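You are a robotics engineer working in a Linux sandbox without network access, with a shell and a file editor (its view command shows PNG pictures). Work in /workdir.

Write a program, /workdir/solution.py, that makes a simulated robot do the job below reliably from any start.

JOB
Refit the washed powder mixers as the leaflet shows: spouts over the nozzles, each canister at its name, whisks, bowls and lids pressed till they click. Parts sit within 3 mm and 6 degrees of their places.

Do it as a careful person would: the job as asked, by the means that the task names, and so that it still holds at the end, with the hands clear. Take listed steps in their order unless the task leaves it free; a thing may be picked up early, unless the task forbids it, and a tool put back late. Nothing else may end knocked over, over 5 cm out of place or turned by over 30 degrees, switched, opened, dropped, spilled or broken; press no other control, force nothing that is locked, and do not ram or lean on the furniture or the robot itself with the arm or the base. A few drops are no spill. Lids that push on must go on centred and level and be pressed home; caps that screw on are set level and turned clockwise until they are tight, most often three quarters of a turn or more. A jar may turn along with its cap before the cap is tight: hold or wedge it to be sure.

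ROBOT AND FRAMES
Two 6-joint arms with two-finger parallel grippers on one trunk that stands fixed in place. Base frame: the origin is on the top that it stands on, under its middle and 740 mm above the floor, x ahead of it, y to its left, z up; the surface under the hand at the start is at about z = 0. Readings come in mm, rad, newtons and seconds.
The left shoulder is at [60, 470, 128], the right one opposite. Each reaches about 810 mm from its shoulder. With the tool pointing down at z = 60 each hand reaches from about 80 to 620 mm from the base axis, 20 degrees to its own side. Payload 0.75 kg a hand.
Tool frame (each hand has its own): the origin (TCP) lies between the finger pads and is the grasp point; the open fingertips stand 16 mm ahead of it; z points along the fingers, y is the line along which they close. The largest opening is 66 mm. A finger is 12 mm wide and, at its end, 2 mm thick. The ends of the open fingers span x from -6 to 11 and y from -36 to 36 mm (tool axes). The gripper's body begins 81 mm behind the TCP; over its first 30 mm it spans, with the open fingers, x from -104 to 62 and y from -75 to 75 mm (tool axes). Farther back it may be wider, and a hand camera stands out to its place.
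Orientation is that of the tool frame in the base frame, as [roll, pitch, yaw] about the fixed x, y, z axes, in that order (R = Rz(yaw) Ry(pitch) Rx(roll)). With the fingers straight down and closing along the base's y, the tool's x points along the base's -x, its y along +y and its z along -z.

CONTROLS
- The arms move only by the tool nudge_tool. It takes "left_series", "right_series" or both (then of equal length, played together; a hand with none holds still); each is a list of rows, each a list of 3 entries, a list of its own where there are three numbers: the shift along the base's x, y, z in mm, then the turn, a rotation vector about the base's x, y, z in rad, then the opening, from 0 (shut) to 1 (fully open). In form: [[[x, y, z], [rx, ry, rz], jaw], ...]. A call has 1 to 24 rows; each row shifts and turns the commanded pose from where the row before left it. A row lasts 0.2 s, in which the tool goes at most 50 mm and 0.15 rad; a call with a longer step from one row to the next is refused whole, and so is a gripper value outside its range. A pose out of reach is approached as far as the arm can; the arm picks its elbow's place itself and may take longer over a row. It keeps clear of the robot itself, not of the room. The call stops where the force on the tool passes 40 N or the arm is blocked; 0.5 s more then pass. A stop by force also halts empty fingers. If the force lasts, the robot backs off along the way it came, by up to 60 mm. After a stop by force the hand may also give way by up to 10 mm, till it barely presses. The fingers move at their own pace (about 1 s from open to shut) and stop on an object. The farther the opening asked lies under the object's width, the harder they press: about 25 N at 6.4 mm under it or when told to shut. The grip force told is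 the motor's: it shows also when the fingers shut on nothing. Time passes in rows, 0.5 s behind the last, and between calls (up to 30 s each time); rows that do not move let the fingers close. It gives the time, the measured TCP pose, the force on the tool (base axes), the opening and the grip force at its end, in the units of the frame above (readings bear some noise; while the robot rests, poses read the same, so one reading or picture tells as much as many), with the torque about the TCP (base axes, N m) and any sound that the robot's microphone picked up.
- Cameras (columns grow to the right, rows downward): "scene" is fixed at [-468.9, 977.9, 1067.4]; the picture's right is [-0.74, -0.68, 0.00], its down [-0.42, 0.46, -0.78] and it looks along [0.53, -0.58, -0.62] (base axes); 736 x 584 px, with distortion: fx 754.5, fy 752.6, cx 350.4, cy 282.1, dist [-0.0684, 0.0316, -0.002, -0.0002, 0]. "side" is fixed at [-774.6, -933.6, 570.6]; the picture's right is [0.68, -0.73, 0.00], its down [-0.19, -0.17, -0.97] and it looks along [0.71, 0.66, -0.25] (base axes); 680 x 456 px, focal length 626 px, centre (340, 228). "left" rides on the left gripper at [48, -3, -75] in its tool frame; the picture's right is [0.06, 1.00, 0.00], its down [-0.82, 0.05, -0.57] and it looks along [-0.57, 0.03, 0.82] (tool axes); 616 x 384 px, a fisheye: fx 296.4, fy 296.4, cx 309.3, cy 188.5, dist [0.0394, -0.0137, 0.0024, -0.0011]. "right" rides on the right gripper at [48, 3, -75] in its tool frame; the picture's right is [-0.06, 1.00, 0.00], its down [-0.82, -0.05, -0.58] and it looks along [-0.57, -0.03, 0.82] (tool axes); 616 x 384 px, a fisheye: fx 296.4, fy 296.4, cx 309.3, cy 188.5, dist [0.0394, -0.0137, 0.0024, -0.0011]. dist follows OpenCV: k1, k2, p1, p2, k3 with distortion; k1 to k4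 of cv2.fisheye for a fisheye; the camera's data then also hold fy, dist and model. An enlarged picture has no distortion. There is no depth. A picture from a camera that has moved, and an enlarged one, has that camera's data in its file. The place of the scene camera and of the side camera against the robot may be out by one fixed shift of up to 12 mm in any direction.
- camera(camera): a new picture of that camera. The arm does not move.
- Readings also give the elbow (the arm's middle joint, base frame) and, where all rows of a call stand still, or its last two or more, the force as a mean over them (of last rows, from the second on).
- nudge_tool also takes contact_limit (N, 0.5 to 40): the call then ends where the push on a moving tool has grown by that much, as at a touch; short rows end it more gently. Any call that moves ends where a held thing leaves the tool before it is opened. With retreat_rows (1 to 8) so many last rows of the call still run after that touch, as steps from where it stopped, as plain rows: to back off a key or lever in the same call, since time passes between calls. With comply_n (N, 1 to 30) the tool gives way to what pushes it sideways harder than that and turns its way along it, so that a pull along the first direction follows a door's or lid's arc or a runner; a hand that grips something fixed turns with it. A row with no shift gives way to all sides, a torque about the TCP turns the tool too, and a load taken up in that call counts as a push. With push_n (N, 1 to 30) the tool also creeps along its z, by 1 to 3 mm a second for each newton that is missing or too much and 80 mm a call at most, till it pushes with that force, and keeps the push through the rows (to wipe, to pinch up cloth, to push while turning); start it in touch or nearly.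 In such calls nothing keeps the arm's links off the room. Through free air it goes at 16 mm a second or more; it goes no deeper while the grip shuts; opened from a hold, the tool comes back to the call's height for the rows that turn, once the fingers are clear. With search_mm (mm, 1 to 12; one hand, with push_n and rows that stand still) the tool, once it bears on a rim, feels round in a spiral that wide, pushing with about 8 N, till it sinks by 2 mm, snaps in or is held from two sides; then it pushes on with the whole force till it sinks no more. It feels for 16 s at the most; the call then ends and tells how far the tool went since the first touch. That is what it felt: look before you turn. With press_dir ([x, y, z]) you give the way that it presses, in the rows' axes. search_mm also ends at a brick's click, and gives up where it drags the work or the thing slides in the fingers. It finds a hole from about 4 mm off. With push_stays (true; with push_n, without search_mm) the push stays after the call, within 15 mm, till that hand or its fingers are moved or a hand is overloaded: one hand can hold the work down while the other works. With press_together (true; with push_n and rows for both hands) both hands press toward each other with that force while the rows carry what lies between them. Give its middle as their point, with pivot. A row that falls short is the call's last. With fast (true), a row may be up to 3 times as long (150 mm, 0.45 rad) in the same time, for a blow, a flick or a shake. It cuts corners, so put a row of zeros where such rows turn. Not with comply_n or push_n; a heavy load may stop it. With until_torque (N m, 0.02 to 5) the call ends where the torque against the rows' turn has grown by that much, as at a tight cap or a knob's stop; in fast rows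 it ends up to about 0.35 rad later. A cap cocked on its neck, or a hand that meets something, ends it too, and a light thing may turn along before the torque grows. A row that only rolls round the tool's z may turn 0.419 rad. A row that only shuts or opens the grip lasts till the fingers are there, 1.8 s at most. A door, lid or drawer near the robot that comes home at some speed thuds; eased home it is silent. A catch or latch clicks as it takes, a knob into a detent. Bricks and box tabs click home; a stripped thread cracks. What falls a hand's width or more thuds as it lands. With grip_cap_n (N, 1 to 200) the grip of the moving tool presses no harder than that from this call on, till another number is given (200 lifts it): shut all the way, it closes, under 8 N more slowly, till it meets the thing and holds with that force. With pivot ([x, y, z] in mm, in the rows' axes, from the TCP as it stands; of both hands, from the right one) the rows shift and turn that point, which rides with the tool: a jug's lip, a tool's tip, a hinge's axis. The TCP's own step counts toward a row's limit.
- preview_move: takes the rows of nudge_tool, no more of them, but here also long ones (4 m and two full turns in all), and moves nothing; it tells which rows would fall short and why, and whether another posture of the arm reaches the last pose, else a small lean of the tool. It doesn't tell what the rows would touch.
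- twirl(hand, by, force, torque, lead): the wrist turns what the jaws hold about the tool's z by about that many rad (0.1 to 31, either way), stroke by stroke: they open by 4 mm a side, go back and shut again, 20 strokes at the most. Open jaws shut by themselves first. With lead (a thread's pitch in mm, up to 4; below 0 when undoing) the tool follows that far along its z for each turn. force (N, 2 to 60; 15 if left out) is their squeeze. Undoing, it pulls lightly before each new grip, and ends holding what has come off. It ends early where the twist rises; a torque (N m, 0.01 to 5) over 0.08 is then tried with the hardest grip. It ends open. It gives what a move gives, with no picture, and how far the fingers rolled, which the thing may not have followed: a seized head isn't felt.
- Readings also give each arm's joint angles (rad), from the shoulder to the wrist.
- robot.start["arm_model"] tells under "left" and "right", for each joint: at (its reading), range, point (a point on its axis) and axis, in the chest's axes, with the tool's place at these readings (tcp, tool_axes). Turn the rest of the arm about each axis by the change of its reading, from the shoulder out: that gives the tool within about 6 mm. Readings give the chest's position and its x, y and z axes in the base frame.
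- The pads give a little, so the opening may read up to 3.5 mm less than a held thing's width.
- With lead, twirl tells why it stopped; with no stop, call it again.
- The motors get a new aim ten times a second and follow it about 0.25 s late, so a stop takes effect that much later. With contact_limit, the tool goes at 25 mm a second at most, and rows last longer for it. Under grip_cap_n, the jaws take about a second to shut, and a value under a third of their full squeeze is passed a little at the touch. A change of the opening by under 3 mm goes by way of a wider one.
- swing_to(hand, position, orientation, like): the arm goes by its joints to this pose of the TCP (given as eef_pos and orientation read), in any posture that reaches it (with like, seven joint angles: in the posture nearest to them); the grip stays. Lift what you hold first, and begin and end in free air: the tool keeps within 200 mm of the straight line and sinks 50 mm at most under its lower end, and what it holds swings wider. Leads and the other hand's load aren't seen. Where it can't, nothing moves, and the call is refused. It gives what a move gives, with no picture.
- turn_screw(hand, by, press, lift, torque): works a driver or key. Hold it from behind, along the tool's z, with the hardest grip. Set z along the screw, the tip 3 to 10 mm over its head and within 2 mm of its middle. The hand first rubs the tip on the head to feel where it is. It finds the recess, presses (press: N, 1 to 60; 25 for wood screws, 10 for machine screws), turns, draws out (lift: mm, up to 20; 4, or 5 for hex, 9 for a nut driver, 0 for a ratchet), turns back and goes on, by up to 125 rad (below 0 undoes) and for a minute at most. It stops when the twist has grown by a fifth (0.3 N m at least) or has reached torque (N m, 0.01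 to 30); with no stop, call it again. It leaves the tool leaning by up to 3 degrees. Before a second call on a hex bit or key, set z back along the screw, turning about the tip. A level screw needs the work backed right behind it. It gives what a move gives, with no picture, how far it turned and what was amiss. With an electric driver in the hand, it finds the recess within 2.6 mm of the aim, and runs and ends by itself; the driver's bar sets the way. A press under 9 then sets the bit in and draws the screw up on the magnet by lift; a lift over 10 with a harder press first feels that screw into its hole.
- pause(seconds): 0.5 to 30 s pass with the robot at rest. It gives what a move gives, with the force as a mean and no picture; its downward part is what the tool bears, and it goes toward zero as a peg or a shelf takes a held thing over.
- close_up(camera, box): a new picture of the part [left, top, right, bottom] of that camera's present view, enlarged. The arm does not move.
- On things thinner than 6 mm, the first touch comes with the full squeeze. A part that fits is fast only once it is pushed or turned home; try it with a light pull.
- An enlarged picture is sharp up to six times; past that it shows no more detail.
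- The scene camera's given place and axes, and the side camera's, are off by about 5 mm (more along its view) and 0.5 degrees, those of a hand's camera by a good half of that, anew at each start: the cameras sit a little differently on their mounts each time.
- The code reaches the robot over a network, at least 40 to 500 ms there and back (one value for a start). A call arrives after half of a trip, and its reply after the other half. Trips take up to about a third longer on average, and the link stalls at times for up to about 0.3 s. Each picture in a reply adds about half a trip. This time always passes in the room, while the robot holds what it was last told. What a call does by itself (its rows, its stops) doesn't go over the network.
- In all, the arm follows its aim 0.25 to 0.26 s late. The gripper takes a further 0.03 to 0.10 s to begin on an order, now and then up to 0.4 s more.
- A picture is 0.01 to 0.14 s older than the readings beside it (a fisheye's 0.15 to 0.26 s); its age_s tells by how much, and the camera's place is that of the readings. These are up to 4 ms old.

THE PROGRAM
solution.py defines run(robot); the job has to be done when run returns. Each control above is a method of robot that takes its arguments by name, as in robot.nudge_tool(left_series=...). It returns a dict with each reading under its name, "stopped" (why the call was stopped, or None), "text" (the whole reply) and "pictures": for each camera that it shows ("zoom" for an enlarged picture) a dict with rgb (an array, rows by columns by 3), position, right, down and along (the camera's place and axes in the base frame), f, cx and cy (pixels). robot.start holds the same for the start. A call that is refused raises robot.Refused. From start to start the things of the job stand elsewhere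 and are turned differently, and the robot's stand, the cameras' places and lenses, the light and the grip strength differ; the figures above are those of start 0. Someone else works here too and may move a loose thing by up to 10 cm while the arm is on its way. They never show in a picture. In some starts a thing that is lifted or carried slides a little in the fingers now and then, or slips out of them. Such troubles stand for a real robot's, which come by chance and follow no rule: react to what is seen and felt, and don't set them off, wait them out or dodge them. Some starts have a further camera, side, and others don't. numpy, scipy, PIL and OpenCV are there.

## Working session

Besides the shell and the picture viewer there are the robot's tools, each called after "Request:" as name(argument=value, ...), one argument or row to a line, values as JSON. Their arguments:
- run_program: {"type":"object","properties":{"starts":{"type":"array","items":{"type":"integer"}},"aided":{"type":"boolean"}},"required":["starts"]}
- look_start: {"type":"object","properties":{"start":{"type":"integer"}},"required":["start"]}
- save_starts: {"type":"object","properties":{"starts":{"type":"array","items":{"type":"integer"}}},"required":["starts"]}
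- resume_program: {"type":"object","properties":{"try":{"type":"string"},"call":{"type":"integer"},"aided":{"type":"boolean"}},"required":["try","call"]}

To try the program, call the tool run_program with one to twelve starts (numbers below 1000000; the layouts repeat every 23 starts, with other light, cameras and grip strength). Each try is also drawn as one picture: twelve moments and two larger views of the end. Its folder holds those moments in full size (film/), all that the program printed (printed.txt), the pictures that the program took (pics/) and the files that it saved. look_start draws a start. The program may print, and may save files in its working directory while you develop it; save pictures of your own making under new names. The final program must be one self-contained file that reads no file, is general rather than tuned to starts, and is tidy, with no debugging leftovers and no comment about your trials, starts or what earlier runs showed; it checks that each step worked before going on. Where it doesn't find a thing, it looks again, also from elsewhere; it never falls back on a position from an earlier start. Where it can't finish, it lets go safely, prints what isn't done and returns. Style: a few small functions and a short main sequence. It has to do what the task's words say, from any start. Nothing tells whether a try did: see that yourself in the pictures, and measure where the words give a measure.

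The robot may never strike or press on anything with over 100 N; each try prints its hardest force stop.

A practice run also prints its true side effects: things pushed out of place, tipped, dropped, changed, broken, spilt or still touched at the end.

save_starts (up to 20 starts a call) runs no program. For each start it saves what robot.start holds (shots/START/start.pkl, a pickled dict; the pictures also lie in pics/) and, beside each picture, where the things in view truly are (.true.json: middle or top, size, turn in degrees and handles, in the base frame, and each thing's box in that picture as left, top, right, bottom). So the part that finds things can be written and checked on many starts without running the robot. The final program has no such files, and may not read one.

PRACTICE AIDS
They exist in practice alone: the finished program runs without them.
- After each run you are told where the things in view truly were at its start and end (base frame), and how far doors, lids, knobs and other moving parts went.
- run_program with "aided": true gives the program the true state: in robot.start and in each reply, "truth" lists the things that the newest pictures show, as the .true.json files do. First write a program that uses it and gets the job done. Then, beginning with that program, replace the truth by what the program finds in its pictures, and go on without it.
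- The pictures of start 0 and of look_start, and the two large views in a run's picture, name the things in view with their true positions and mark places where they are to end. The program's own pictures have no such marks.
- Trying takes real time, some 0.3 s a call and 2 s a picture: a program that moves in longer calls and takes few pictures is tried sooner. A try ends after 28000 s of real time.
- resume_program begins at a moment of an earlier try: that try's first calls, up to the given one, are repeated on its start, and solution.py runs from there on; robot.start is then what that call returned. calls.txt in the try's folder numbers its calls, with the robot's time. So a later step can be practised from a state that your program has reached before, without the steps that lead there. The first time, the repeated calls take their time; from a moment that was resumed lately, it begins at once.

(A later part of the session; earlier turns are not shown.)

```bash
cd /workdir && cat dev/t55.py && cat dev/src/l_find.py
```

```text
"""lying canisters: colour-led starts on recorded views"""
from t50 import *
import re,time
sol.log=lambda *a:None
TRUE={'036_start0':((138,-157),(-.7,-.7,0)),'036_start1':((182,177),(.7,.7,0)),'036_start2':((295,-280),(0,-1,0)),'036_start3':((102,283),(.7,-.7,0)),'036_start4':((335,-280),(0,-1,0)),'036_start5':((138,177),(-.7,.7,0)),
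 '027_start97':((163,312),(.3,-1,0)),'027_start103':((89,183),(.9,.5,0)),'028_start105':((148,53),(0,0,1)),'029_start119':((230,353),(0,0,1)),'030_start133':((317,406),(0,0,1))}
def cases():
    for f in sorted(glob.glob('/workdir/dev/cache/look_*.pk')):
        r=pickle.load(open(f,'rb')); k=KINDS[r['k']]
        if k not in(MATCHA,COCOA) or r['n']>520: continue
        b,V=unpack(r['ex']); V=prep(b,V,k)
        m=re.search(r'blots.*?\[(.*?)\]',r['line'])
        L=open(glob.glob('/workdir/runs/'+r['run'])[0]+'/log.txt').read().split('EXAMINED %s %d '%(k.name,r['n']))[0]
        P=[np.array(x.split(),float) for x in re.findall(r'\[(.*?)\]',[l for l in L.split('\n') if l.startswith('  blots')][-1])]
        aim=np.mean([v.camera[:3,3]+v.camera[:3,2]*270 for v in V],0)
        if P: yield r,k,b,V,min(P,key=lambda p:norm(p[:2]-aim[:2]))
def err(r,T):
    if r['run'] not in TRUE: return (999,99)
    p,z=TRUE[r['run']]; return round(norm(T[:2,3]-p)),round(np.degrees(np.arccos(np.clip(T[:3,2]@unit(z),-1,1))))
def coloured_ways(views,kind,place):
    for pitch,heading in ((0,0),(90,0),(90,90),(180,0)):
        rest=tipped(kind.body,pitch,heading*DEG)
        rest=shifted(rest,place[2]*Z-apply(rest,kind.specks).mean(0)*[1,1,0]); spot=place*[1,1,0]
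        for _ in range(2):
            T,s=laid_by_colour(views,kind.colour,*stencil(kind,rest),spot,ROUND*DEG); spot=np.r_[T[:2,3],yaw_of(T)]
        for U in turned_ways(T,1 if pitch%180==0 else 2): yield U@rest,s
if __name__=='__main__':
  for i,(r,k,b,V,place) in enumerate(cases()):
    if i%2!=int(sys.argv[1]): continue
    out=[]
    for T,s in coloured_ways(V,k,place):
        U,sup=laid_by_edges(b,V,k,T); U,sup=laid_by_edges(b,V,k,U,3)
        out.append((round(sup,2),round(s,2),err(r,T),err(r,U)))
    print(r['run'],r['n'],'old %.2f'%r['sup'],*sorted(out,reverse=True)[:2],'| nearest',min(out,key=lambda o:sum(o[2])),flush=True)
# ----------------------------------------------------------- finding things

STOCK = (LEAFLET, MATCHA, COCOA, LID, LID, TRAP, TRAP, BOWL, BOWL, NOZZLE, NOZZLE, STAND, SEAL, SEAL, WHISK, WHISK)
CELL = 4
TABLE = np.mgrid[-80:860:CELL, -680:680:CELL, :1].astype(float)[..., 0].transpose(1, 2, 0)


def covered(view, shape):
    """The pixels that a shape, given in the room, covers."""
    corners = apply(inv(view.camera), shape.triangles)
    share = np.linspace(0, 1, 5, endpoint=False)[:, None]
    rims = (corners[:, :, None] * (1 - share) + np.roll(corners, -1, 1)[:, :, None] * share).reshape(-1, 15, 3)
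    mask = np.zeros(view.rgb.shape[:2], np.uint8)
    for rim in view.project(rims[(rims[..., 2] > 0).any(1)]):
        cv2.fillPoly(mask, [np.rint(rim).astype(np.int32)], 1)
    return cv2.dilate(mask, np.ones((5, 5))) > 0


def explain(view, thing):
    view.blank |= covered(view, (thing.kind.body + thing.kind.shape).placed(thing.T))


def pixels_at(view, points):
    """The rows and columns at which a view shows points of the room; outside it, its blank corner."""
    pixels = view.project(apply(inv(view.camera), points))
    pixels = np.rint(pixels * view.holds(pixels)[..., None]).astype(int)
    return pixels[..., 1], pixels[..., 0]


def sort_colours(view, machine, on_deck=False):
    """Tell each pixel's colour, as against that of the table.  Blank pixels tell nothing:
    they show the hand, or the machine, on which only red and amber can be made out, and white on its deck."""
    rows, columns = np.indices(view.rgb.shape[:2])
    beyond = np.hypot(columns - view.centre[0], rows - view.centre[1]) > view.focal[0]
    beyond |= covered(view, view.screens.placed(view.camera))
    view.blank = beyond | covered(view, MACHINE.placed(machine))
    tones = np.log(view.rgb + 6.0)
    warm = (tones[..., 0] - tones[..., 2] > 0.12) & ~view.blank
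    at = pixels_at(view, TABLE[30:170:4, 40:-40:4])
    tones -= np.median(tones[at][warm[at]], 0) if warm[at].any() else (5, 4.9, 4.7)
    light, red, blue = tones.mean(2), tones[..., 0] - tones[..., 1], tones[..., 2] - tones[..., 1]
    grey = (blue - red > 0.15) & (blue - red < 0.5) & (blue > 0.06)
    view.colours = {"table": (np.abs(red) < 0.08) & (np.abs(blue) < 0.09),
                    "red": (red > 0.33) & (blue > -0.3), "amber": (blue < -0.22) & (red > -0.08),
                    "brown": (red > 0.08) & (red < 0.45) & (blue > -0.3) & (light < -0.12),
                    "green": (red < -0.15) & (blue < 0.05), "blue": blue - red > 0.55,
                    "white": grey & (light > 0.05), "grey": grey & (light > -0.95), "black": grey & (light < -0.2)}
    vivid = (view.colours["red"] | view.colours["amber"]) & (light > -0.7)
    if on_deck:
        deck = covered(view, box(-30, 36, -95, 95, DECK, DECK + 1).placed(machine))
        view.colours["grey"] &= view.colours["white"] | ~deck
        vivid |= deck
    view.blank &= ~vivid | beyond


def agreement(views, colour, points, doubt=0.2):
    """For each point, the share of the views that show the colour there; doubt counts as so many views that do not."""
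    hits, seen = 0, doubt
    for view in views:
        at = pixels_at(view, points)
        hits, seen = hits + (view.colours[colour][at] & ~view.blank[at]), seen + ~view.blank[at]
    return hits / seen


def table_top(views):
    """The cells of TABLE that lie on the table."""
    bare = cv2.morphologyEx(np.uint8(agreement(views, "table", TABLE) > 0.5), cv2.MORPH_OPEN, np.ones((5, 5)))
    outline = max(cv2.findContours(bare, cv2.RETR_EXTERNAL, cv2.CHAIN_APPROX_SIMPLE)[0], key=cv2.contourArea)
    return cv2.fillConvexPoly(0 * bare, cv2.convexHull(outline), 1) > 0


def stencil(kind, rest):
    """Points that should show a thing's colour and points beside it that should not, with their weights."""
    inner = apply(rest, kind.specks)
    outer = grid(range(-240, 240, 4), range(-240, 240, 4), [0], [0]).T + np.r_[inner.mean(0), 0]
    outer = outer[np.abs(clearances(outer, set_at(rest, kind.solids)) - 9.5) < 3.5, :3]
    outer = outer[norm(outer[:, None, :2] - inner[:, :2], axis=2).min(1) < 28]
    outer = outer[np.linspace(0, len(outer) - 1, 40).astype(int)]
    return np.vstack([inner, outer]), np.r_[np.full(len(inner), 1 / len(inner)), np.full(40, -0.7 / 40)]


def peaks(heat, least, count):
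    """The highest few peaks of a map."""
    spots = np.argwhere((heat == cv2.dilate(heat, np.ones((11, 11)))) & (heat > max(least, 0.4 * heat.max())))
    return sorted(map(tuple, spots), key=lambda spot: -heat[spot])[:count]


def likely_places(share, area, points, weights, yaws, count=5):
    """The few (x, y, yaw) at which the stencil suits a map of TABLE best."""
    half = int(norm(points[:, :2], axis=1).max() / CELL) + 2
    heats = []
    for yaw in yaws:
        kernel = np.zeros((2 * half + 1,) * 2, np.float32)
        np.add.at(kernel, tuple(np.rint(apply(flat(0, 0, 0, yaw), points)[:, :2] / CELL).astype(int).T + half), weights)
        heats.append(cv2.filter2D(share, -1, kernel) * area)
    return [np.r_[TABLE[spot][:2], yaws[np.argmax([h[spot] for h in heats])]] for spot in peaks(np.max(heats, 0), 0.05, count)]


def laid_by_colour(views, colour, points, weights, place, yaws):
    """The pose near a place (x, y, yaw) at which the stencil suits all the views best, and how well."""
    near = grid(*[range(-2, 3)] * 3).T / [1, 1, max(30, norm(points[:, :2], axis=1).max())]
    for changes in (3 * near, yaws[:, None] * Z, 3 * near, 1.5 * near):
        tries = place + changes
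        poses = flat(tries[:, 0], tries[:, 1], 0, tries[:, 2])
        scores = agreement(views, colour, apply(poses, points)) ** 2 @ weights
        place = tries[scores.argmax()]
    return poses[scores.argmax()], scores.max()


def laid_by_edges(bench, views, kind, T, afloat=0):
    """T made finer by the edges in the best views, and how well those bear it out.
    The part is taken to rest as at T, unless it is afloat by so many mm."""
    def worth(view):
        return np.mean(~view.blank[pixels_at(view, apply(T, kind.specks))]) ** 2 / norm(T[:3, 3] - view.camera[:3, 3])

    screens = bench.screens(T)
    mm = 2 + kind.size.max() / 40
    doubt = spread((mm, mm, max(2, afloat)), (0.5, 0.5, 6) if upright(T) and not afloat else 8)
    count, least = (6, 0.1) if kind is LEAFLET else (3, 0.4)
    fits = [measure(view, kind.shape, T, doubt, screens, reach=pixels_for(view, T, 1.5 * mm) + 1, stages=(5, 3, 3))
            for view in sorted(views, key=worth)[-count:] if worth(view) > least * max(map(worth, views))]
    weights = [np.linalg.inv(np.linalg.inv(fit.weight + 1e-4 * np.eye(6)) + spread(1.5, 0.4)) for fit in fits]
    step = np.linalg.solve(sum(weights) + np.linalg.inv(doubt), sum(w @ offset(fit.T, T) for w, fit in zip(weights, fits)) + STILL)
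    return moved(T, step), sum(fit.support * fit.count for fit in fits) / (10 + sum(fit.count for fit in fits))


def with_spout(bench, views, kind, T):
    """T turned so that the spout lies where the views show its colour and its edges beside the body."""
    ways, votes, screens = turned_ways(T, kind.body_turns), 0, bench.screens(T) + kind.body.edgeless().placed(T)
    for view in views:
        at = pixels_at(view, apply(ways, kind.spout.specks(30)))
        votes += np.sum((view.colours[kind.colour][at] - 0.35) * ~(view.blank | covered(view, kind.body.placed(T)))[at], 1)
        if norm(view.camera[:3, 3] - T[:3, 3]) < 300:
            fits = [measure(view, kind.spout, way, spread(1.5, 2), screens, stages=(8, 4)) for way in ways]
            votes += np.array([(fit.support - 0.45) * fit.count for fit in fits])
    log('  spout votes', f1(np.sort(votes)[::-1][:8]))  #DEV
    return laid_by_edges(bench, views, kind, ways[votes.argmax()])[0]


def find(bench, views, kind):
    """The likeliest thing of that kind among what the views show and nothing else explains, or None."""
    share = np.float32(agreement(views, kind.colour, TABLE + Z * kind.specks[:, 2].mean()) ** 2)
    best, best_score = None, 0.08
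    for rest in kind.rests:
        points, weights = stencil(kind, rest)
        yaws = np.arange(0, 360 / (kind.body_turns if upright(rest) else 1), 10 if kind.size.max() < 300 else 3) * DEG
        for place in likely_places(share, bench.area, points, weights, yaws):
            near = [view for view in views if not view.blank[pixels_at(view, apply(flat(*place[:2], 0, place[2]), points))].all()]
            T, suits = laid_by_colour(near, kind.colour, points, weights, place, yaws)
            if 0.9 * suits > best_score:
                T, support = max((laid_by_edges(bench, near, kind, U) for U in T @ kind.jogs @ rest), key=lambda pair: pair[1])
                T, support = laid_by_edges(bench, near, kind, T) if len(kind.jogs) > 1 else (T, support)
                trail.append((kind.name, T, suits, support))  #DEV
                if support > 0.3 and suits * support > best_score:
                    best, best_score = Thing(kind, T), suits * support
    if best:
        best.score = best_score  #DEV
        best.T = with_spout(bench, views, kind, best.T) if kind.spout else best.T
        for view in views:
            explain(view, best)
    return best


def blots(bench, views, kind, count, odds=1.0):
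    """The likeliest places, on the table or the machine, where the views show the kind's colour and nothing explains it."""
    ground, size = bench.ground(TABLE), np.sqrt(kind.size.prod())
    share = np.max([agreement(views, kind.colour, ground + Z * size * level, 0.6) ** 3 for level in (0.15, 0.5)], 0)
    inner, outer = (cv2.GaussianBlur(np.float32(share * bench.area if k < 0.5 else share), (0, 0), k * size / CELL) for k in (0.35, 0.9))
    spots = peaks(odds * (inner - 1.5 * outer), 0.006, count)
    log('  blots', kind.name, *['%s %.3f' % (f1(ground[s]), (odds * (inner - 1.5 * outer))[s]) for s in spots])  #DEV
    return [ground[spot] for spot in spots]


def any_way(bench, views, kind, place):
    """The pose of a part that lies near a place in whatever way, and how well the edges in close views bear it out."""
    size = kind.size.max()
    view = max(views, key=lambda view: np.mean(~view.blank[pixels_at(view, place + size / 3 * grid(*[(-1, 0, 1)] * 3).T)]))
    screens, reach = bench.screens(flat(*place)), pixels_for(view, flat(*place), 6 + size / 3)
    ways = [flat(*place, yaw * DEG) @ tipped(kind.body, pitch, heading * DEG) for heading in range(0, 360 // kind.body_turns, 90)
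            for pitch in range(0, 91 if kind is SEAL else 181, 18) for yaw in range(0, 360, 18)]
    fits = [measure(view, kind.shape, T, spread((size / 3, size / 3, 6), 8), screens, reach=reach, stages=(10, 6)) for T in ways]
    found = []
    for fit in sorted(fits, key=lambda fit: fit.support)[-16:]:
        T = laid_by_edges(bench, views, kind, fit.T, 6)[0]
        found.append(laid_by_edges(bench, views, kind, T, 3))
    trail.extend(found)  #DEV
    return max(found, key=lambda pair: pair[1])


def off(solids):
    """The cells of TABLE that these solids leave free."""
    return clearances(np.dstack([TABLE + 15 * Z, 0 * TABLE[..., 0]]), solids) > 8


def matcha_lane(bench, views):
    """The lane whose name plates are green, like the matcha canister's."""
    plates = [apply(bench.gauge.machine, grid(range(94, 112, 2), range(int(y) - 20, int(y) + 21, 2), [TOWER]).T) for y in LANES]
    green = [sum(view.colours["green"][pixels_at(view, plate)].sum() for view in views) for plate in plates]
    log('green', green)  #DEV
    if max(green) < 2 * min(green) + 20:
        raise Trouble("the name plates cannot be told apart")
    return LANES[np.argmax(green)]


def take_stock(bench, views):
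    """Note the table's extent and everything on it, and tell which lane is named MATCHA."""
    top = table_top(views)
    bench.wall = cuboid(TABLE[top][:, 0].max(), 1500, -1000, 1000, 0, 1000)
    bench.area = (cv2.erode(np.uint8(top), np.ones((13, 13))) > 0) & off(ROBOT_SOLIDS) & (TABLE[..., 0] > -30)
    for kind in STOCK:
        thing = find(bench, views, kind)
        bench.things += [thing] if thing else []
        if thing and kind is LEAFLET:
            bench.area &= off(set_at(thing.T, kind.solids))
    log('STOCK', *['%s%s%.0f' % (t.kind.name[:3], f1(np.r_[t.T[:3, 3], yaw_of(t.T) / DEG]), 100 * t.score) for t in bench.things]); trail.clear()  #DEV
    return matcha_lane(bench, views)
```

```bash
cd /workdir && cat dev/src/l_survey.py && diff -r dev/src dev/src_v6
```

```text
# ---------------------------------------------------------- looking around

# Where the left hand's camera looks, which way and from how far; the right one does the mirror image.
SURVEY = [((340, 0, 80), (0.45, -0.45, -0.77), 400), ((330, 0, 80), (0.1, -0.6, -0.8), 310), ((330, 0, 80), (0.6, -0.1, -0.8), 310),
          ((150, 90, 0), -Z, 370), ((170, 300, 0), -Z, 370), ((400, 400, 0), -Z, 420), ((510, 130, 0), -Z, 420)]


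def viewpoint(arm, target, direction, distance, solids):
    """A tool pose from which the camera sees the target, as nearly along that direction as the arm allows."""
    aim = inv(arm.mount @ pose(rot(0.2 * X), (0, 0, 0)) @ flat(0, 0, distance))
    slant, heading, spin = grid((0, 15, 30, 45), range(0, 360, 30), range(0, 360, 30)) * DEG
    ways = hand_pose(target, heading, slant, heading + spin) @ aim
    astray = np.arccos(np.clip(unit(target - (ways @ arm.mount)[:, :3, 3]) @ unit(direction), -1, 1))
    costs = tool_costs(arm, ways, FULL_GAP, [(-25, 0)], solids) + (astray / 0.25) ** 2
    if np.isinf(costs.min()):
        raise Trouble("no place to look from")
    return ways[costs.argmin()]


def calibrate_on(bench, view):
    if bench.gauge is None:
        fit = search_machine(view)
        if fit.support > 0.5:
            bench.gauge = Gauge(bench.arms, flat(*fit.T[:2, 3], 0, yaw_of(fit.T)))
    else:
        fit = sight_machine(view, bench.gauge)
    if fit.support > 0.5 and fit.count > 150:
        e = offset(fit.T, bench.gauge.machine)  #DEV
        bench.gauge.add(view, fit)
        log(view.arm.side, view.arm.robot.n, 'sup %.2f n %d' % (fit.support, fit.count), f1(e * K6), 'M', f1(bench.gauge.machine[:3, 3]), 'cam', f1(view.camera[:3, 3]), f1(view.camera[:3, 2]))  #DEV
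    else: log(view.arm.side, view.arm.robot.n, 'NO FIT sup %.2f n %d' % (fit.support, fit.count))  #DEV


def tour(bench, arm):
    """Views of the whole of an arm's half of the table, one by one."""
    mirror, solids = np.array([1, np.sign(arm.shoulder[1]), 1]), bench.solids() + UNSEEN
    bench.clear_for(arm)
    for target, direction, distance in SURVEY:
        travel(arm, viewpoint(arm, target * mirror, direction * mirror, distance, solids), solids)
        yield


def survey(bench):
    """Look the table over with both hands, and learn on the way where the machine stands and how the arms err."""
    views = []
    for arm in bench.arms:
        for _ in tour(bench, arm):
            if arm.mount_support < 0.8:
                find_mount(arm)
            views.append(arm.look())
            calibrate_on(bench, views[-1])
    if bench.gauge is None:
        raise Trouble("the machine was not found")
    for view in views:
        view.camera = view.arm.tool_at(view.joints) @ view.arm.mount
        sort_colours(view, bench.gauge.machine)
    return views


def glance(bench, arm, kind, points=()):
    """A view in which to seek a part of that kind; all known things are blank in it,
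    but for red and amber, which only seals and nozzles show."""
    view = arm.look(points)
    sort_colours(view, bench.gauge.machine, kind in (WHISK, BOWL))
    telling = ~view.blank & view.colours[kind.colour] & (kind in (SEAL, NOZZLE))
    view.blank |= covered(view, ROBOT_SHAPE)
    for thing in sorted(bench.standing(), key=lambda thing: thing.kind is kind):
        explain(view, thing)
        view.blank &= ~telling | (thing.kind is kind)
    return view


def look_round(bench, kind, place, distance, points=()):
    """Views of a place from several sides."""
    arm = bench.nearest_arm(place)
    solids = bench.solids() + [cylinder(distance - 120, 0, place[2] + 110, *place[:2])]
    bench.clear_for(arm)
    for heading in (0, 2, 4):
        travel(arm, viewpoint(arm, place, (0.45 * np.cos(heading), 0.45 * np.sin(heading), -1), distance, solids), solids)
        yield glance(bench, arm, kind, points)


def examine(bench, kind, place):
    """The part of that kind that lies near a place, or None."""
    corners = place + (20 + 0.7 * kind.size.max()) * grid((-1, 1), (-1, 1), (0, 0.6)).T
    views = list(look_round(bench, kind, place, 270, corners))
    T, support = any_way(bench, views, kind, place)
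    T = with_spout(bench, views, kind, T) if kind.spout else T
    points = apply(T, kind.shape.edges[:, :3])
    gap = clearances(np.insert(points, 3, 0, axis=1), bench.solids() + [TABLE_TOP]).min()
    height = points[:, 2].min() - bench.ground(points.mean(0)[None])[0, 2]
    log('  EXAMINED', kind.name, views[-1].arm.robot.n, 'sup %.2f gap %.1f height %.0f' % (support, gap, height), f1(T[:3, 3]), 'pitch %.0f' % (np.arccos(T[2, 2]) / DEG), [(round(np.arccos(U[2, 2]) / DEG), round(float(s), 2)) for U, s in trail[-16:]][::-3]); trail.clear()  #DEV
    coloured = np.mean([view.colours[kind.colour][pixels_at(view, apply(T, kind.specks))] for view in views])
    least = 0.42 if kind in (MATCHA, COCOA) else 0.57
    return Thing(kind, T) if support > least and coloured > 0.1 and abs(gap) < 10 and height < 40 else None


def hiding_places(bench, kind):
    """Where a missing part may be: round the places where it was last, on the machine there, or anywhere on the table."""
    for last in bench.lost.get(kind, []):
        nearness = 1 / (1 + (norm(TABLE[..., :2] - last[:2], axis=2) / 200) ** 2)
        yield from blots(bench, list(look_round(bench, kind, last, 340)), kind, 2, nearness)
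        if last[2] > 0:
            yield last
    yield from blots(bench, [glance(bench, arm, kind) for arm in bench.arms for _ in tour(bench, arm)], kind, 3)


def look_for(bench, kind):
    for place in hiding_places(bench, kind):
        part = examine(bench, kind, place)
        if part:
            bench.things.append(part)
            return part
    raise Trouble(f"a {kind.name} cannot be found")


diff -r dev/src/i_kinds.py dev/src_v6/i_kinds.py
24c24
<         self.steep, self.by_wall = np.repeat(steeps, rows.shape[1]), side != 0
---
>         self.steep = np.repeat(steeps, rows.shape[1])
90,91d89
<                      grip(103.5, 89.5, 2.7, (90, 270), (-50, -40, 40, 50, 60), side=(53.7, -53.7), tips=either(0, 24, 12),
<                           bite=20, dislike=10),
diff -r dev/src/j_plan.py dev/src_v6/j_plan.py
41d40
<     """What each grasp costs.  No fingertip may go below the part, and none gets from above into a part that lies on its side."""
46,47c45
<     barred = (tips < ground - 0.5) | (grasps.by_wall & (grasps.steep > 0) & (part.T[2, 2] < 0.7))
<     return np.where(~barred, grasps.dislike + tool_costs(arm, tools, grasps.width, way, solids), np.inf)
---
>     return np.where(tips > ground - 0.5, grasps.dislike + tool_costs(arm, tools, grasps.width, way, solids), np.inf)
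```

```bash
cd /workdir && cat dev/src/i_kinds.py && grep -n "def turned_ways" -A6 dev/src/*.py && grep -n "def tipped" -A10 dev/src/*.py && cat dev/t50.py | head -40 && cat dev/ed.py
```

```text
# ------------------------------------------------------------ kinds of parts

ROUND, FINELY = np.arange(0, 360, 15), np.arange(0, 360, 7.5)


def either(first, last, step=10):
    """Angles from first to last, and their negatives."""
    return np.unique(np.outer(range(first, last + 1, step), (1, -1)))


def grip(height, floor, width, headings=ROUND, leans=either(0, 60), x=0, side=0, tips=0, twists=0, bite=14, dislike=0):
    """The ways to take a part at one height, where it has that width, with the fingertips no lower than the floor
    and at most a bite past that spot.  The fingers may come askew by a tip or a twist, which the part follows as they
    shut.  Leans of over 60 degrees are for a part that has fallen over."""
    return grid(height, floor, width, headings, leans, x, side, tips, twists, bite, dislike)


class Grasps:
    """Tool poses, in a part's axes, that grip it; they are reached along the fingers, or steeply from above."""

    def __init__(self, grips, turns, steeps):
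        rows = np.hstack(grips)
        height, floor, self.width, heading, lean, x, side, tip, twist, bite, dislike = np.tile(rows, len(steeps))
        self.steep, self.by_wall = np.repeat(steeps, rows.shape[1]), side != 0
        slant = np.where(np.abs(lean) > 60, np.abs(lean) / 10 - 3, (lean / 35) ** 2 + (np.maximum(0, lean - 15) / 25) ** 2)
        self.dislike = dislike + slant + (twist / 20) ** 2
        self.family = np.unique(np.c_[x, lean, heading % (360 // turns)], axis=0, return_inverse=True)[1].ravel()
        lean, tip = lean * DEG, tip * DEG
        depth = height - floor - 5 * np.abs(np.sin(lean)) - self.width / 2 * np.abs(np.sin(tip))
        bite = np.minimum(depth / np.maximum(np.cos(lean), 0.01), bite)
        spot = flat(x, 0, height, heading * DEG) @ flat(0, side)
        hand = pose(turn(1, np.pi - lean)) @ flat(-3.5, 0, bite - 15.9)
        self.held, self.open = spot @ hand, spot @ pose(turn(2, twist * DEG) @ turn(0, tip)) @ hand


class Kind:
    """What is known of a thing: its colour, looks and bulk, how many turns leave it the same, and how it may be
    found at the start if not upright on the table."""

    def __init__(self, name, colour, shape, solids, turns, rests=()):
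        self.name, self.colour, self.shape, self.solids, self.turns = name, colour, shape, solids, turns
        self.rests, self.size = [np.eye(4), *rests], np.ptp(shape.edges[:, :2], axis=0)
        self.known_by(shape, shape, turns)

    def known_by(self, coloured, body, body_turns, spout=None, jogs=np.eye(4)[None]):
        """The faces that show its colour; its body, which so many turns leave the same but for the spout;
        and the steps by which its colour alone may misplace it."""
        self.specks, self.body, self.body_turns, self.spout, self.jogs = coloured.specks(60), body, body_turns, spout, jogs
        return self

    def seated(self, x, z, depth, over=0.0, caught=2.6, clicks=False):
        """Its seat in a lane, how deep it goes into that, from what height it has to come down,
        and how high over the seat it must stop to count as caught on a rim."""
        self.seat, self.depth, self.hover = (x, z), depth, max(over, depth) + 16
        self.caught, self.clicks = caught, clicks
        return self

    def gripped(self, *grips, squeeze=25.0):
        """The grips that can seat it."""
        self.grasps, self.squeeze = Grasps(grips, self.turns, (0,)), squeeze
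        return self

    def rescued(self, *grips, pitches):
        """The grips that only serve to get it out of a tight spot or to stand it up, and how far from upright
        it may then be let go (degrees, the best first)."""
        self.rough, self.pitches = Grasps(grips, self.turns, (0, 1)), pitches
        return self


def lying(degrees, middle, height):
    """A part tipped over by so many degrees, with the point that far up its axis at that height."""
    return pose(rot(Y * degrees * DEG), Z * height) @ flat(0, 0, -middle)


def tipped(shape, degrees, heading=0.0):
    """A shape on the table's origin, tipped over so that its side at that heading comes up."""
    R = turn(1, -degrees * DEG) @ turn(2, -heading)
    points = shape.edges[:, :3] @ R.T
    return pose(R, -points.min(0) - np.ptp(points, axis=0) * [0.5, 0.5, 0])


def canister(name, colour):
    return (Kind(name, colour, CANISTER_SHAPE, [cuboid(-55.1, 55.1, -27.9, 27.9, 0, 100), cuboid(-106, -55, -9.2, 9.2, 5, 32)], 1)
            .known_by(walls(-55.1, 55.1, -27.9, 27.9, 0, 35, 0.1), box(-55.1, 55.1, -27.9, 27.9, 0, 100), 2, CHUTE,
                      flat(*grid((0, 18, -18), 0, 0, either(0, 36, 12) * DEG)))
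            .seated(BAY_X, TOWER, 7.9)
            .gripped(grip(86, 70, 55.8, (0, 180), x=-8), grip(86, 70, 55.8, (0, 180), x=(-25, 10), dislike=1.5))
            .rescued(grip(86, 70, 55.8, (0, 180), SLANTS, x=(-8, -25, 10)),
                     grip(101, 87, 2.7, (90, 270), either(35, 50, 5), side=(53.7, -53.7), bite=20, dislike=3),
                     grip(103.5, 89.5, 2.7, (90, 270), (-50, -40, 40, 50, 60), side=(53.7, -53.7), tips=either(0, 24, 12),
                          bite=20, dislike=10),
                     grip(14, 0, 55.8, (0, 180), either(110, 170), x=(-8, 20)), pitches=(0, 12, 90, 180)))


SLANTS = either(0, 55, 5)
SEAL = (Kind("seal", "red", SEAL_SHAPE, [cylinder(20, 0, 9)], 24).seated(0, DECK, 10.3, 21)
        .gripped(grip(6, 1.5, 40), squeeze=6)
        .rescued(grip(6, 1.5, 4.7, FINELY, SLANTS, side=(17.7, -17.7), tips=either(0, 10)), pitches=(0, 30, 60)))
WHISK = (Kind("whisk", "white", WHISK_SHAPE, [cylinder(14, 0, 8), cylinder(6.5, 0, 26)], 24)
         .seated(0, 66.3, 9.5, caught=6.5, clicks=True).gripped(grip(19, 10, 13))
         .rescued(grip(20, 11, 13, FINELY, SLANTS, tips=either(0, 20)), grip(18, 0, 13, ROUND, either(60, 110), bite=5),
                  pitches=(0, 20, 40, 110)))
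NOZZLE = (Kind("nozzle", "amber", NOZZLE_SHAPE, [cylinder(7.5, 0, 22), cylinder(11.6, 21.6, 34)], 24,
               [lying(79.5, 17, 10.4), flat(0, 0, 8), lying(64, 17, 14)])
          .seated(HOLE_X, BRACKET - 21.6, 21.6).gripped(grip(29, 23.5, 23.1))
          .rescued(grip(28, 21.5, 23.1, FINELY, either(0, 110), bite=6.5), grip(8, 0, 15, ROUND, either(120, 170), bite=6.5),
                   pitches=(0, 80, 110, 180)))
BOWL = (Kind("bowl", "grey", CUP + SPOUT, [cylinder(24.1, 0, 40), cylinder(29, 36, 62), cuboid(-57, -20, -5, 5, 7, 28)], 1)
        .known_by(lathe([(28, 50), (28, 62), (26, 62), (26, 50)]), CUP, 36, SPOUT)
        .seated(0, DECK, 10.3, 36.4, caught=4.5, clicks=True).gripped(grip(55, 46, 58))
        .rescued(grip(55, 47, 3.7, ROUND, SLANTS, side=(27.1, -27.1)), grip(54, 0, 58, ROUND, either(40, 110), bite=9),
                 grip(9, 0, 48.2, np.r_[-45:46:15, 135:226:15], either(120, 170), bite=9), pitches=(0, 15, 84, 110, 180)))
TRAP = (Kind("steam trap", "black", TRAP_SHAPE, [cylinder(29, 0, 20)], 24).seated(0, DECK + 54, 8).gripped(grip(14.5, 9, 58))
        .rescued(grip(13.5, 5, 12.2, FINELY, SLANTS, side=(22.9, -22.9), tips=either(0, 30)),
                 grip(12, 0, 58, ROUND, either(70, 170), bite=5), pitches=(0, 25, 50, 65, 75, 180)))
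MATCHA, COCOA = canister("matcha canister", "green"), canister("cocoa canister", "brown")
LID = (Kind("lid", "black", LID_SHAPE, [cuboid(-55.5, 55.5, -28.3, 28.3, 0, 13.1), cuboid(-25, 25, -6.6, 6.6, 0, 27.6)], 2)
       .seated(BAY_X, TOWER + 93.2, 6.8, caught=3.8, clicks=True)
       .gripped(grip(22, 15, 13.2, (0, 180)), grip(22, 15, 50, (90, 270), dislike=1.5))
       .rescued(grip(22, 15, 13.2, (0, 180), SLANTS, (0, -15, 15), tips=either(0, 10), twists=either(0, 30)),
                grip(10, -20, 56.5, (0, 180), either(70, 170), tips=either(0, 30), twists=either(0, 30), bite=4),
                pitches=(0, 25, 50, 65, 75, 180)))
STAND = Kind("nozzle stand", "blue", STAND_SHAPE,
             [cuboid(-50, 50, -25, 25, 0, 8), cylinder(11.5, 0, 22, 26), cylinder(11.5, 0, 22, -26)], 2)
LEAFLET = Kind("leaflet", "white", LEAFLET_SHAPE,
               [cuboid(0, 97, -212, 212, 0, 265)] + set_at(pose(rot(20 * DEG * Y), (-96.5, 0, 0)), [cuboid(-2, 90, -212, 212, 0, 283)]), 1)
LEAFLET.specks = np.array([(-96.5 + z * 0.364, y, z) for y in range(-203, 204, 14) for z in (6, 16)])
LEAFLET.jogs = flat(0, either(0, 120, 20))


class Thing:
    """A part or a bystander.  bound is the lane that it is meant for, lane the one in which it is seated;
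    in_hand and width are set while it is held."""

    def __init__(self, kind, T):
        self.kind, self.T = kind, T
        self.bound = self.lane = self.in_hand = self.width = None


dev/src/j_plan.py:6:def turned_ways(T, turns):
dev/src/j_plan.py-7-    return T @ flat(0, 0, 0, np.arange(turns) * 2 * np.pi / turns)
dev/src/j_plan.py-8-
dev/src/j_plan.py-9-
dev/src/j_plan.py-10-def opening(width):
dev/src/j_plan.py-11-    return np.minimum(FULL_GAP, width + 18)
dev/src/j_plan.py-12-
dev/src/i_kinds.py:75:def tipped(shape, degrees, heading=0.0):
dev/src/i_kinds.py-76-    """A shape on the table's origin, tipped over so that its side at that heading comes up."""
dev/src/i_kinds.py-77-    R = turn(1, -degrees * DEG) @ turn(2, -heading)
dev/src/i_kinds.py-78-    points = shape.edges[:, :3] @ R.T
dev/src/i_kinds.py-79-    return pose(R, -points.min(0) - np.ptp(points, axis=0) * [0.5, 0.5, 0])
dev/src/i_kinds.py-80-
dev/src/i_kinds.py-81-
dev/src/i_kinds.py-82-def canister(name, colour):
dev/src/i_kinds.py-83-    return (Kind(name, colour, CANISTER_SHAPE, [cuboid(-55.1, 55.1, -27.9, 27.9, 0, 100), cuboid(-106, -55, -9.2, 9.2, 5, 32)], 1)
dev/src/i_kinds.py-84-            .known_by(walls(-55.1, 55.1, -27.9, 27.9, 0, 35, 0.1), box(-55.1, 55.1, -27.9, 27.9, 0, 100), 2, CHUTE,
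dev/src/i_kinds.py-85-                      flat(*grid((0, 18, -18), 0, 0, either(0, 36, 12) * DEG)))
"""examine on recorded views: metrics of true and false finds"""
from post import *; import sol,os
def unpack(p):
    b,V=p
    for t in b.things: t.kind=KINDS[t.kind]
    b.lost={KINDS[k]:v for k,v in b.lost.items()}
    return b,V
class FakeArm:
    def __init__(s,v): s.v=v
    def look(s,p): return s.v
def prep(b,V,k): return [sol.glance(b,FakeArm(v),k) for v in V]
if __name__=='__main__':
  for f in sorted(glob.glob('/workdir/dev/cache/look_*.pk'))[int(sys.argv[1])::2]:
    r=pickle.load(open(f,'rb')); k=KINDS[r['k']]
    if r['sup']<0.42 or r['n']>620: continue
    b,V=unpack(r['ex']); V=prep(b,V,k)
    g=f.replace('look_','pose_')
    if not os.path.exists(g):
        place=b.ground(r['pos'][None])[0]
        pickle.dump(any_way(b,V,k,place),open(g,'wb'))
    T,s=pickle.load(open(g,'rb')); P=apply(T,k.specks)
    hits=sum((v.colours[k.colour]&~v.blank)[pixels_at(v,P)].sum() for v in V); seen=sum((~v.blank)[pixels_at(v,P)].sum() for v in V)
    sc=b.screens(T); cnt=[(len(seen_edges(v,k.shape,inv(v.camera)@T,v.screens+sc.placed(inv(v.camera)))),len(seen_edges(v,k.shape,inv(v.camera)@T,NOTHING))) for v in V]
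    pts=apply(T,k.shape.edges[:,:3]); gap=clearances(np.insert(pts,3,0,axis=1),b.solids()+[TABLE_TOP]).min()
    print(r['run'][:3],r['run'][9:],r['n'],k.name[:5],'T' if r['good'] else 'F','sup %.2f/%.2f'%(r['sup'],s),T[:3,3].round(),'gap %.0f'%gap,'seen %.2f colour %.2f'%(seen/3/len(P),hits/max(seen,1)),'vis',*['%.2f'%(a/max(c,1)) for a,c in cnt],flush=True)
def sub(p,*pairs):
    p='/workdir/dev/src/'+p.replace('.py','')+'.py'; s=open(p).read()
    for a,b in zip(pairs[::2],pairs[1::2]):
        assert s.count(a)==1,(p,s.count(a),a[:70]); s=s.replace(a,b)
    open(p,'w').write(s)
def swap(p,first,upto,new):
    """replace from the text `first` up to the text `upto` (None: the end)"""
    p='/workdir/dev/src/'+p.replace('.py','')+'.py'; s=open(p).read(); i=s.index(first); j=s.index(upto,i+1) if upto else len(s)
    open(p,'w').write(s[:i]+new+s[j:])
```

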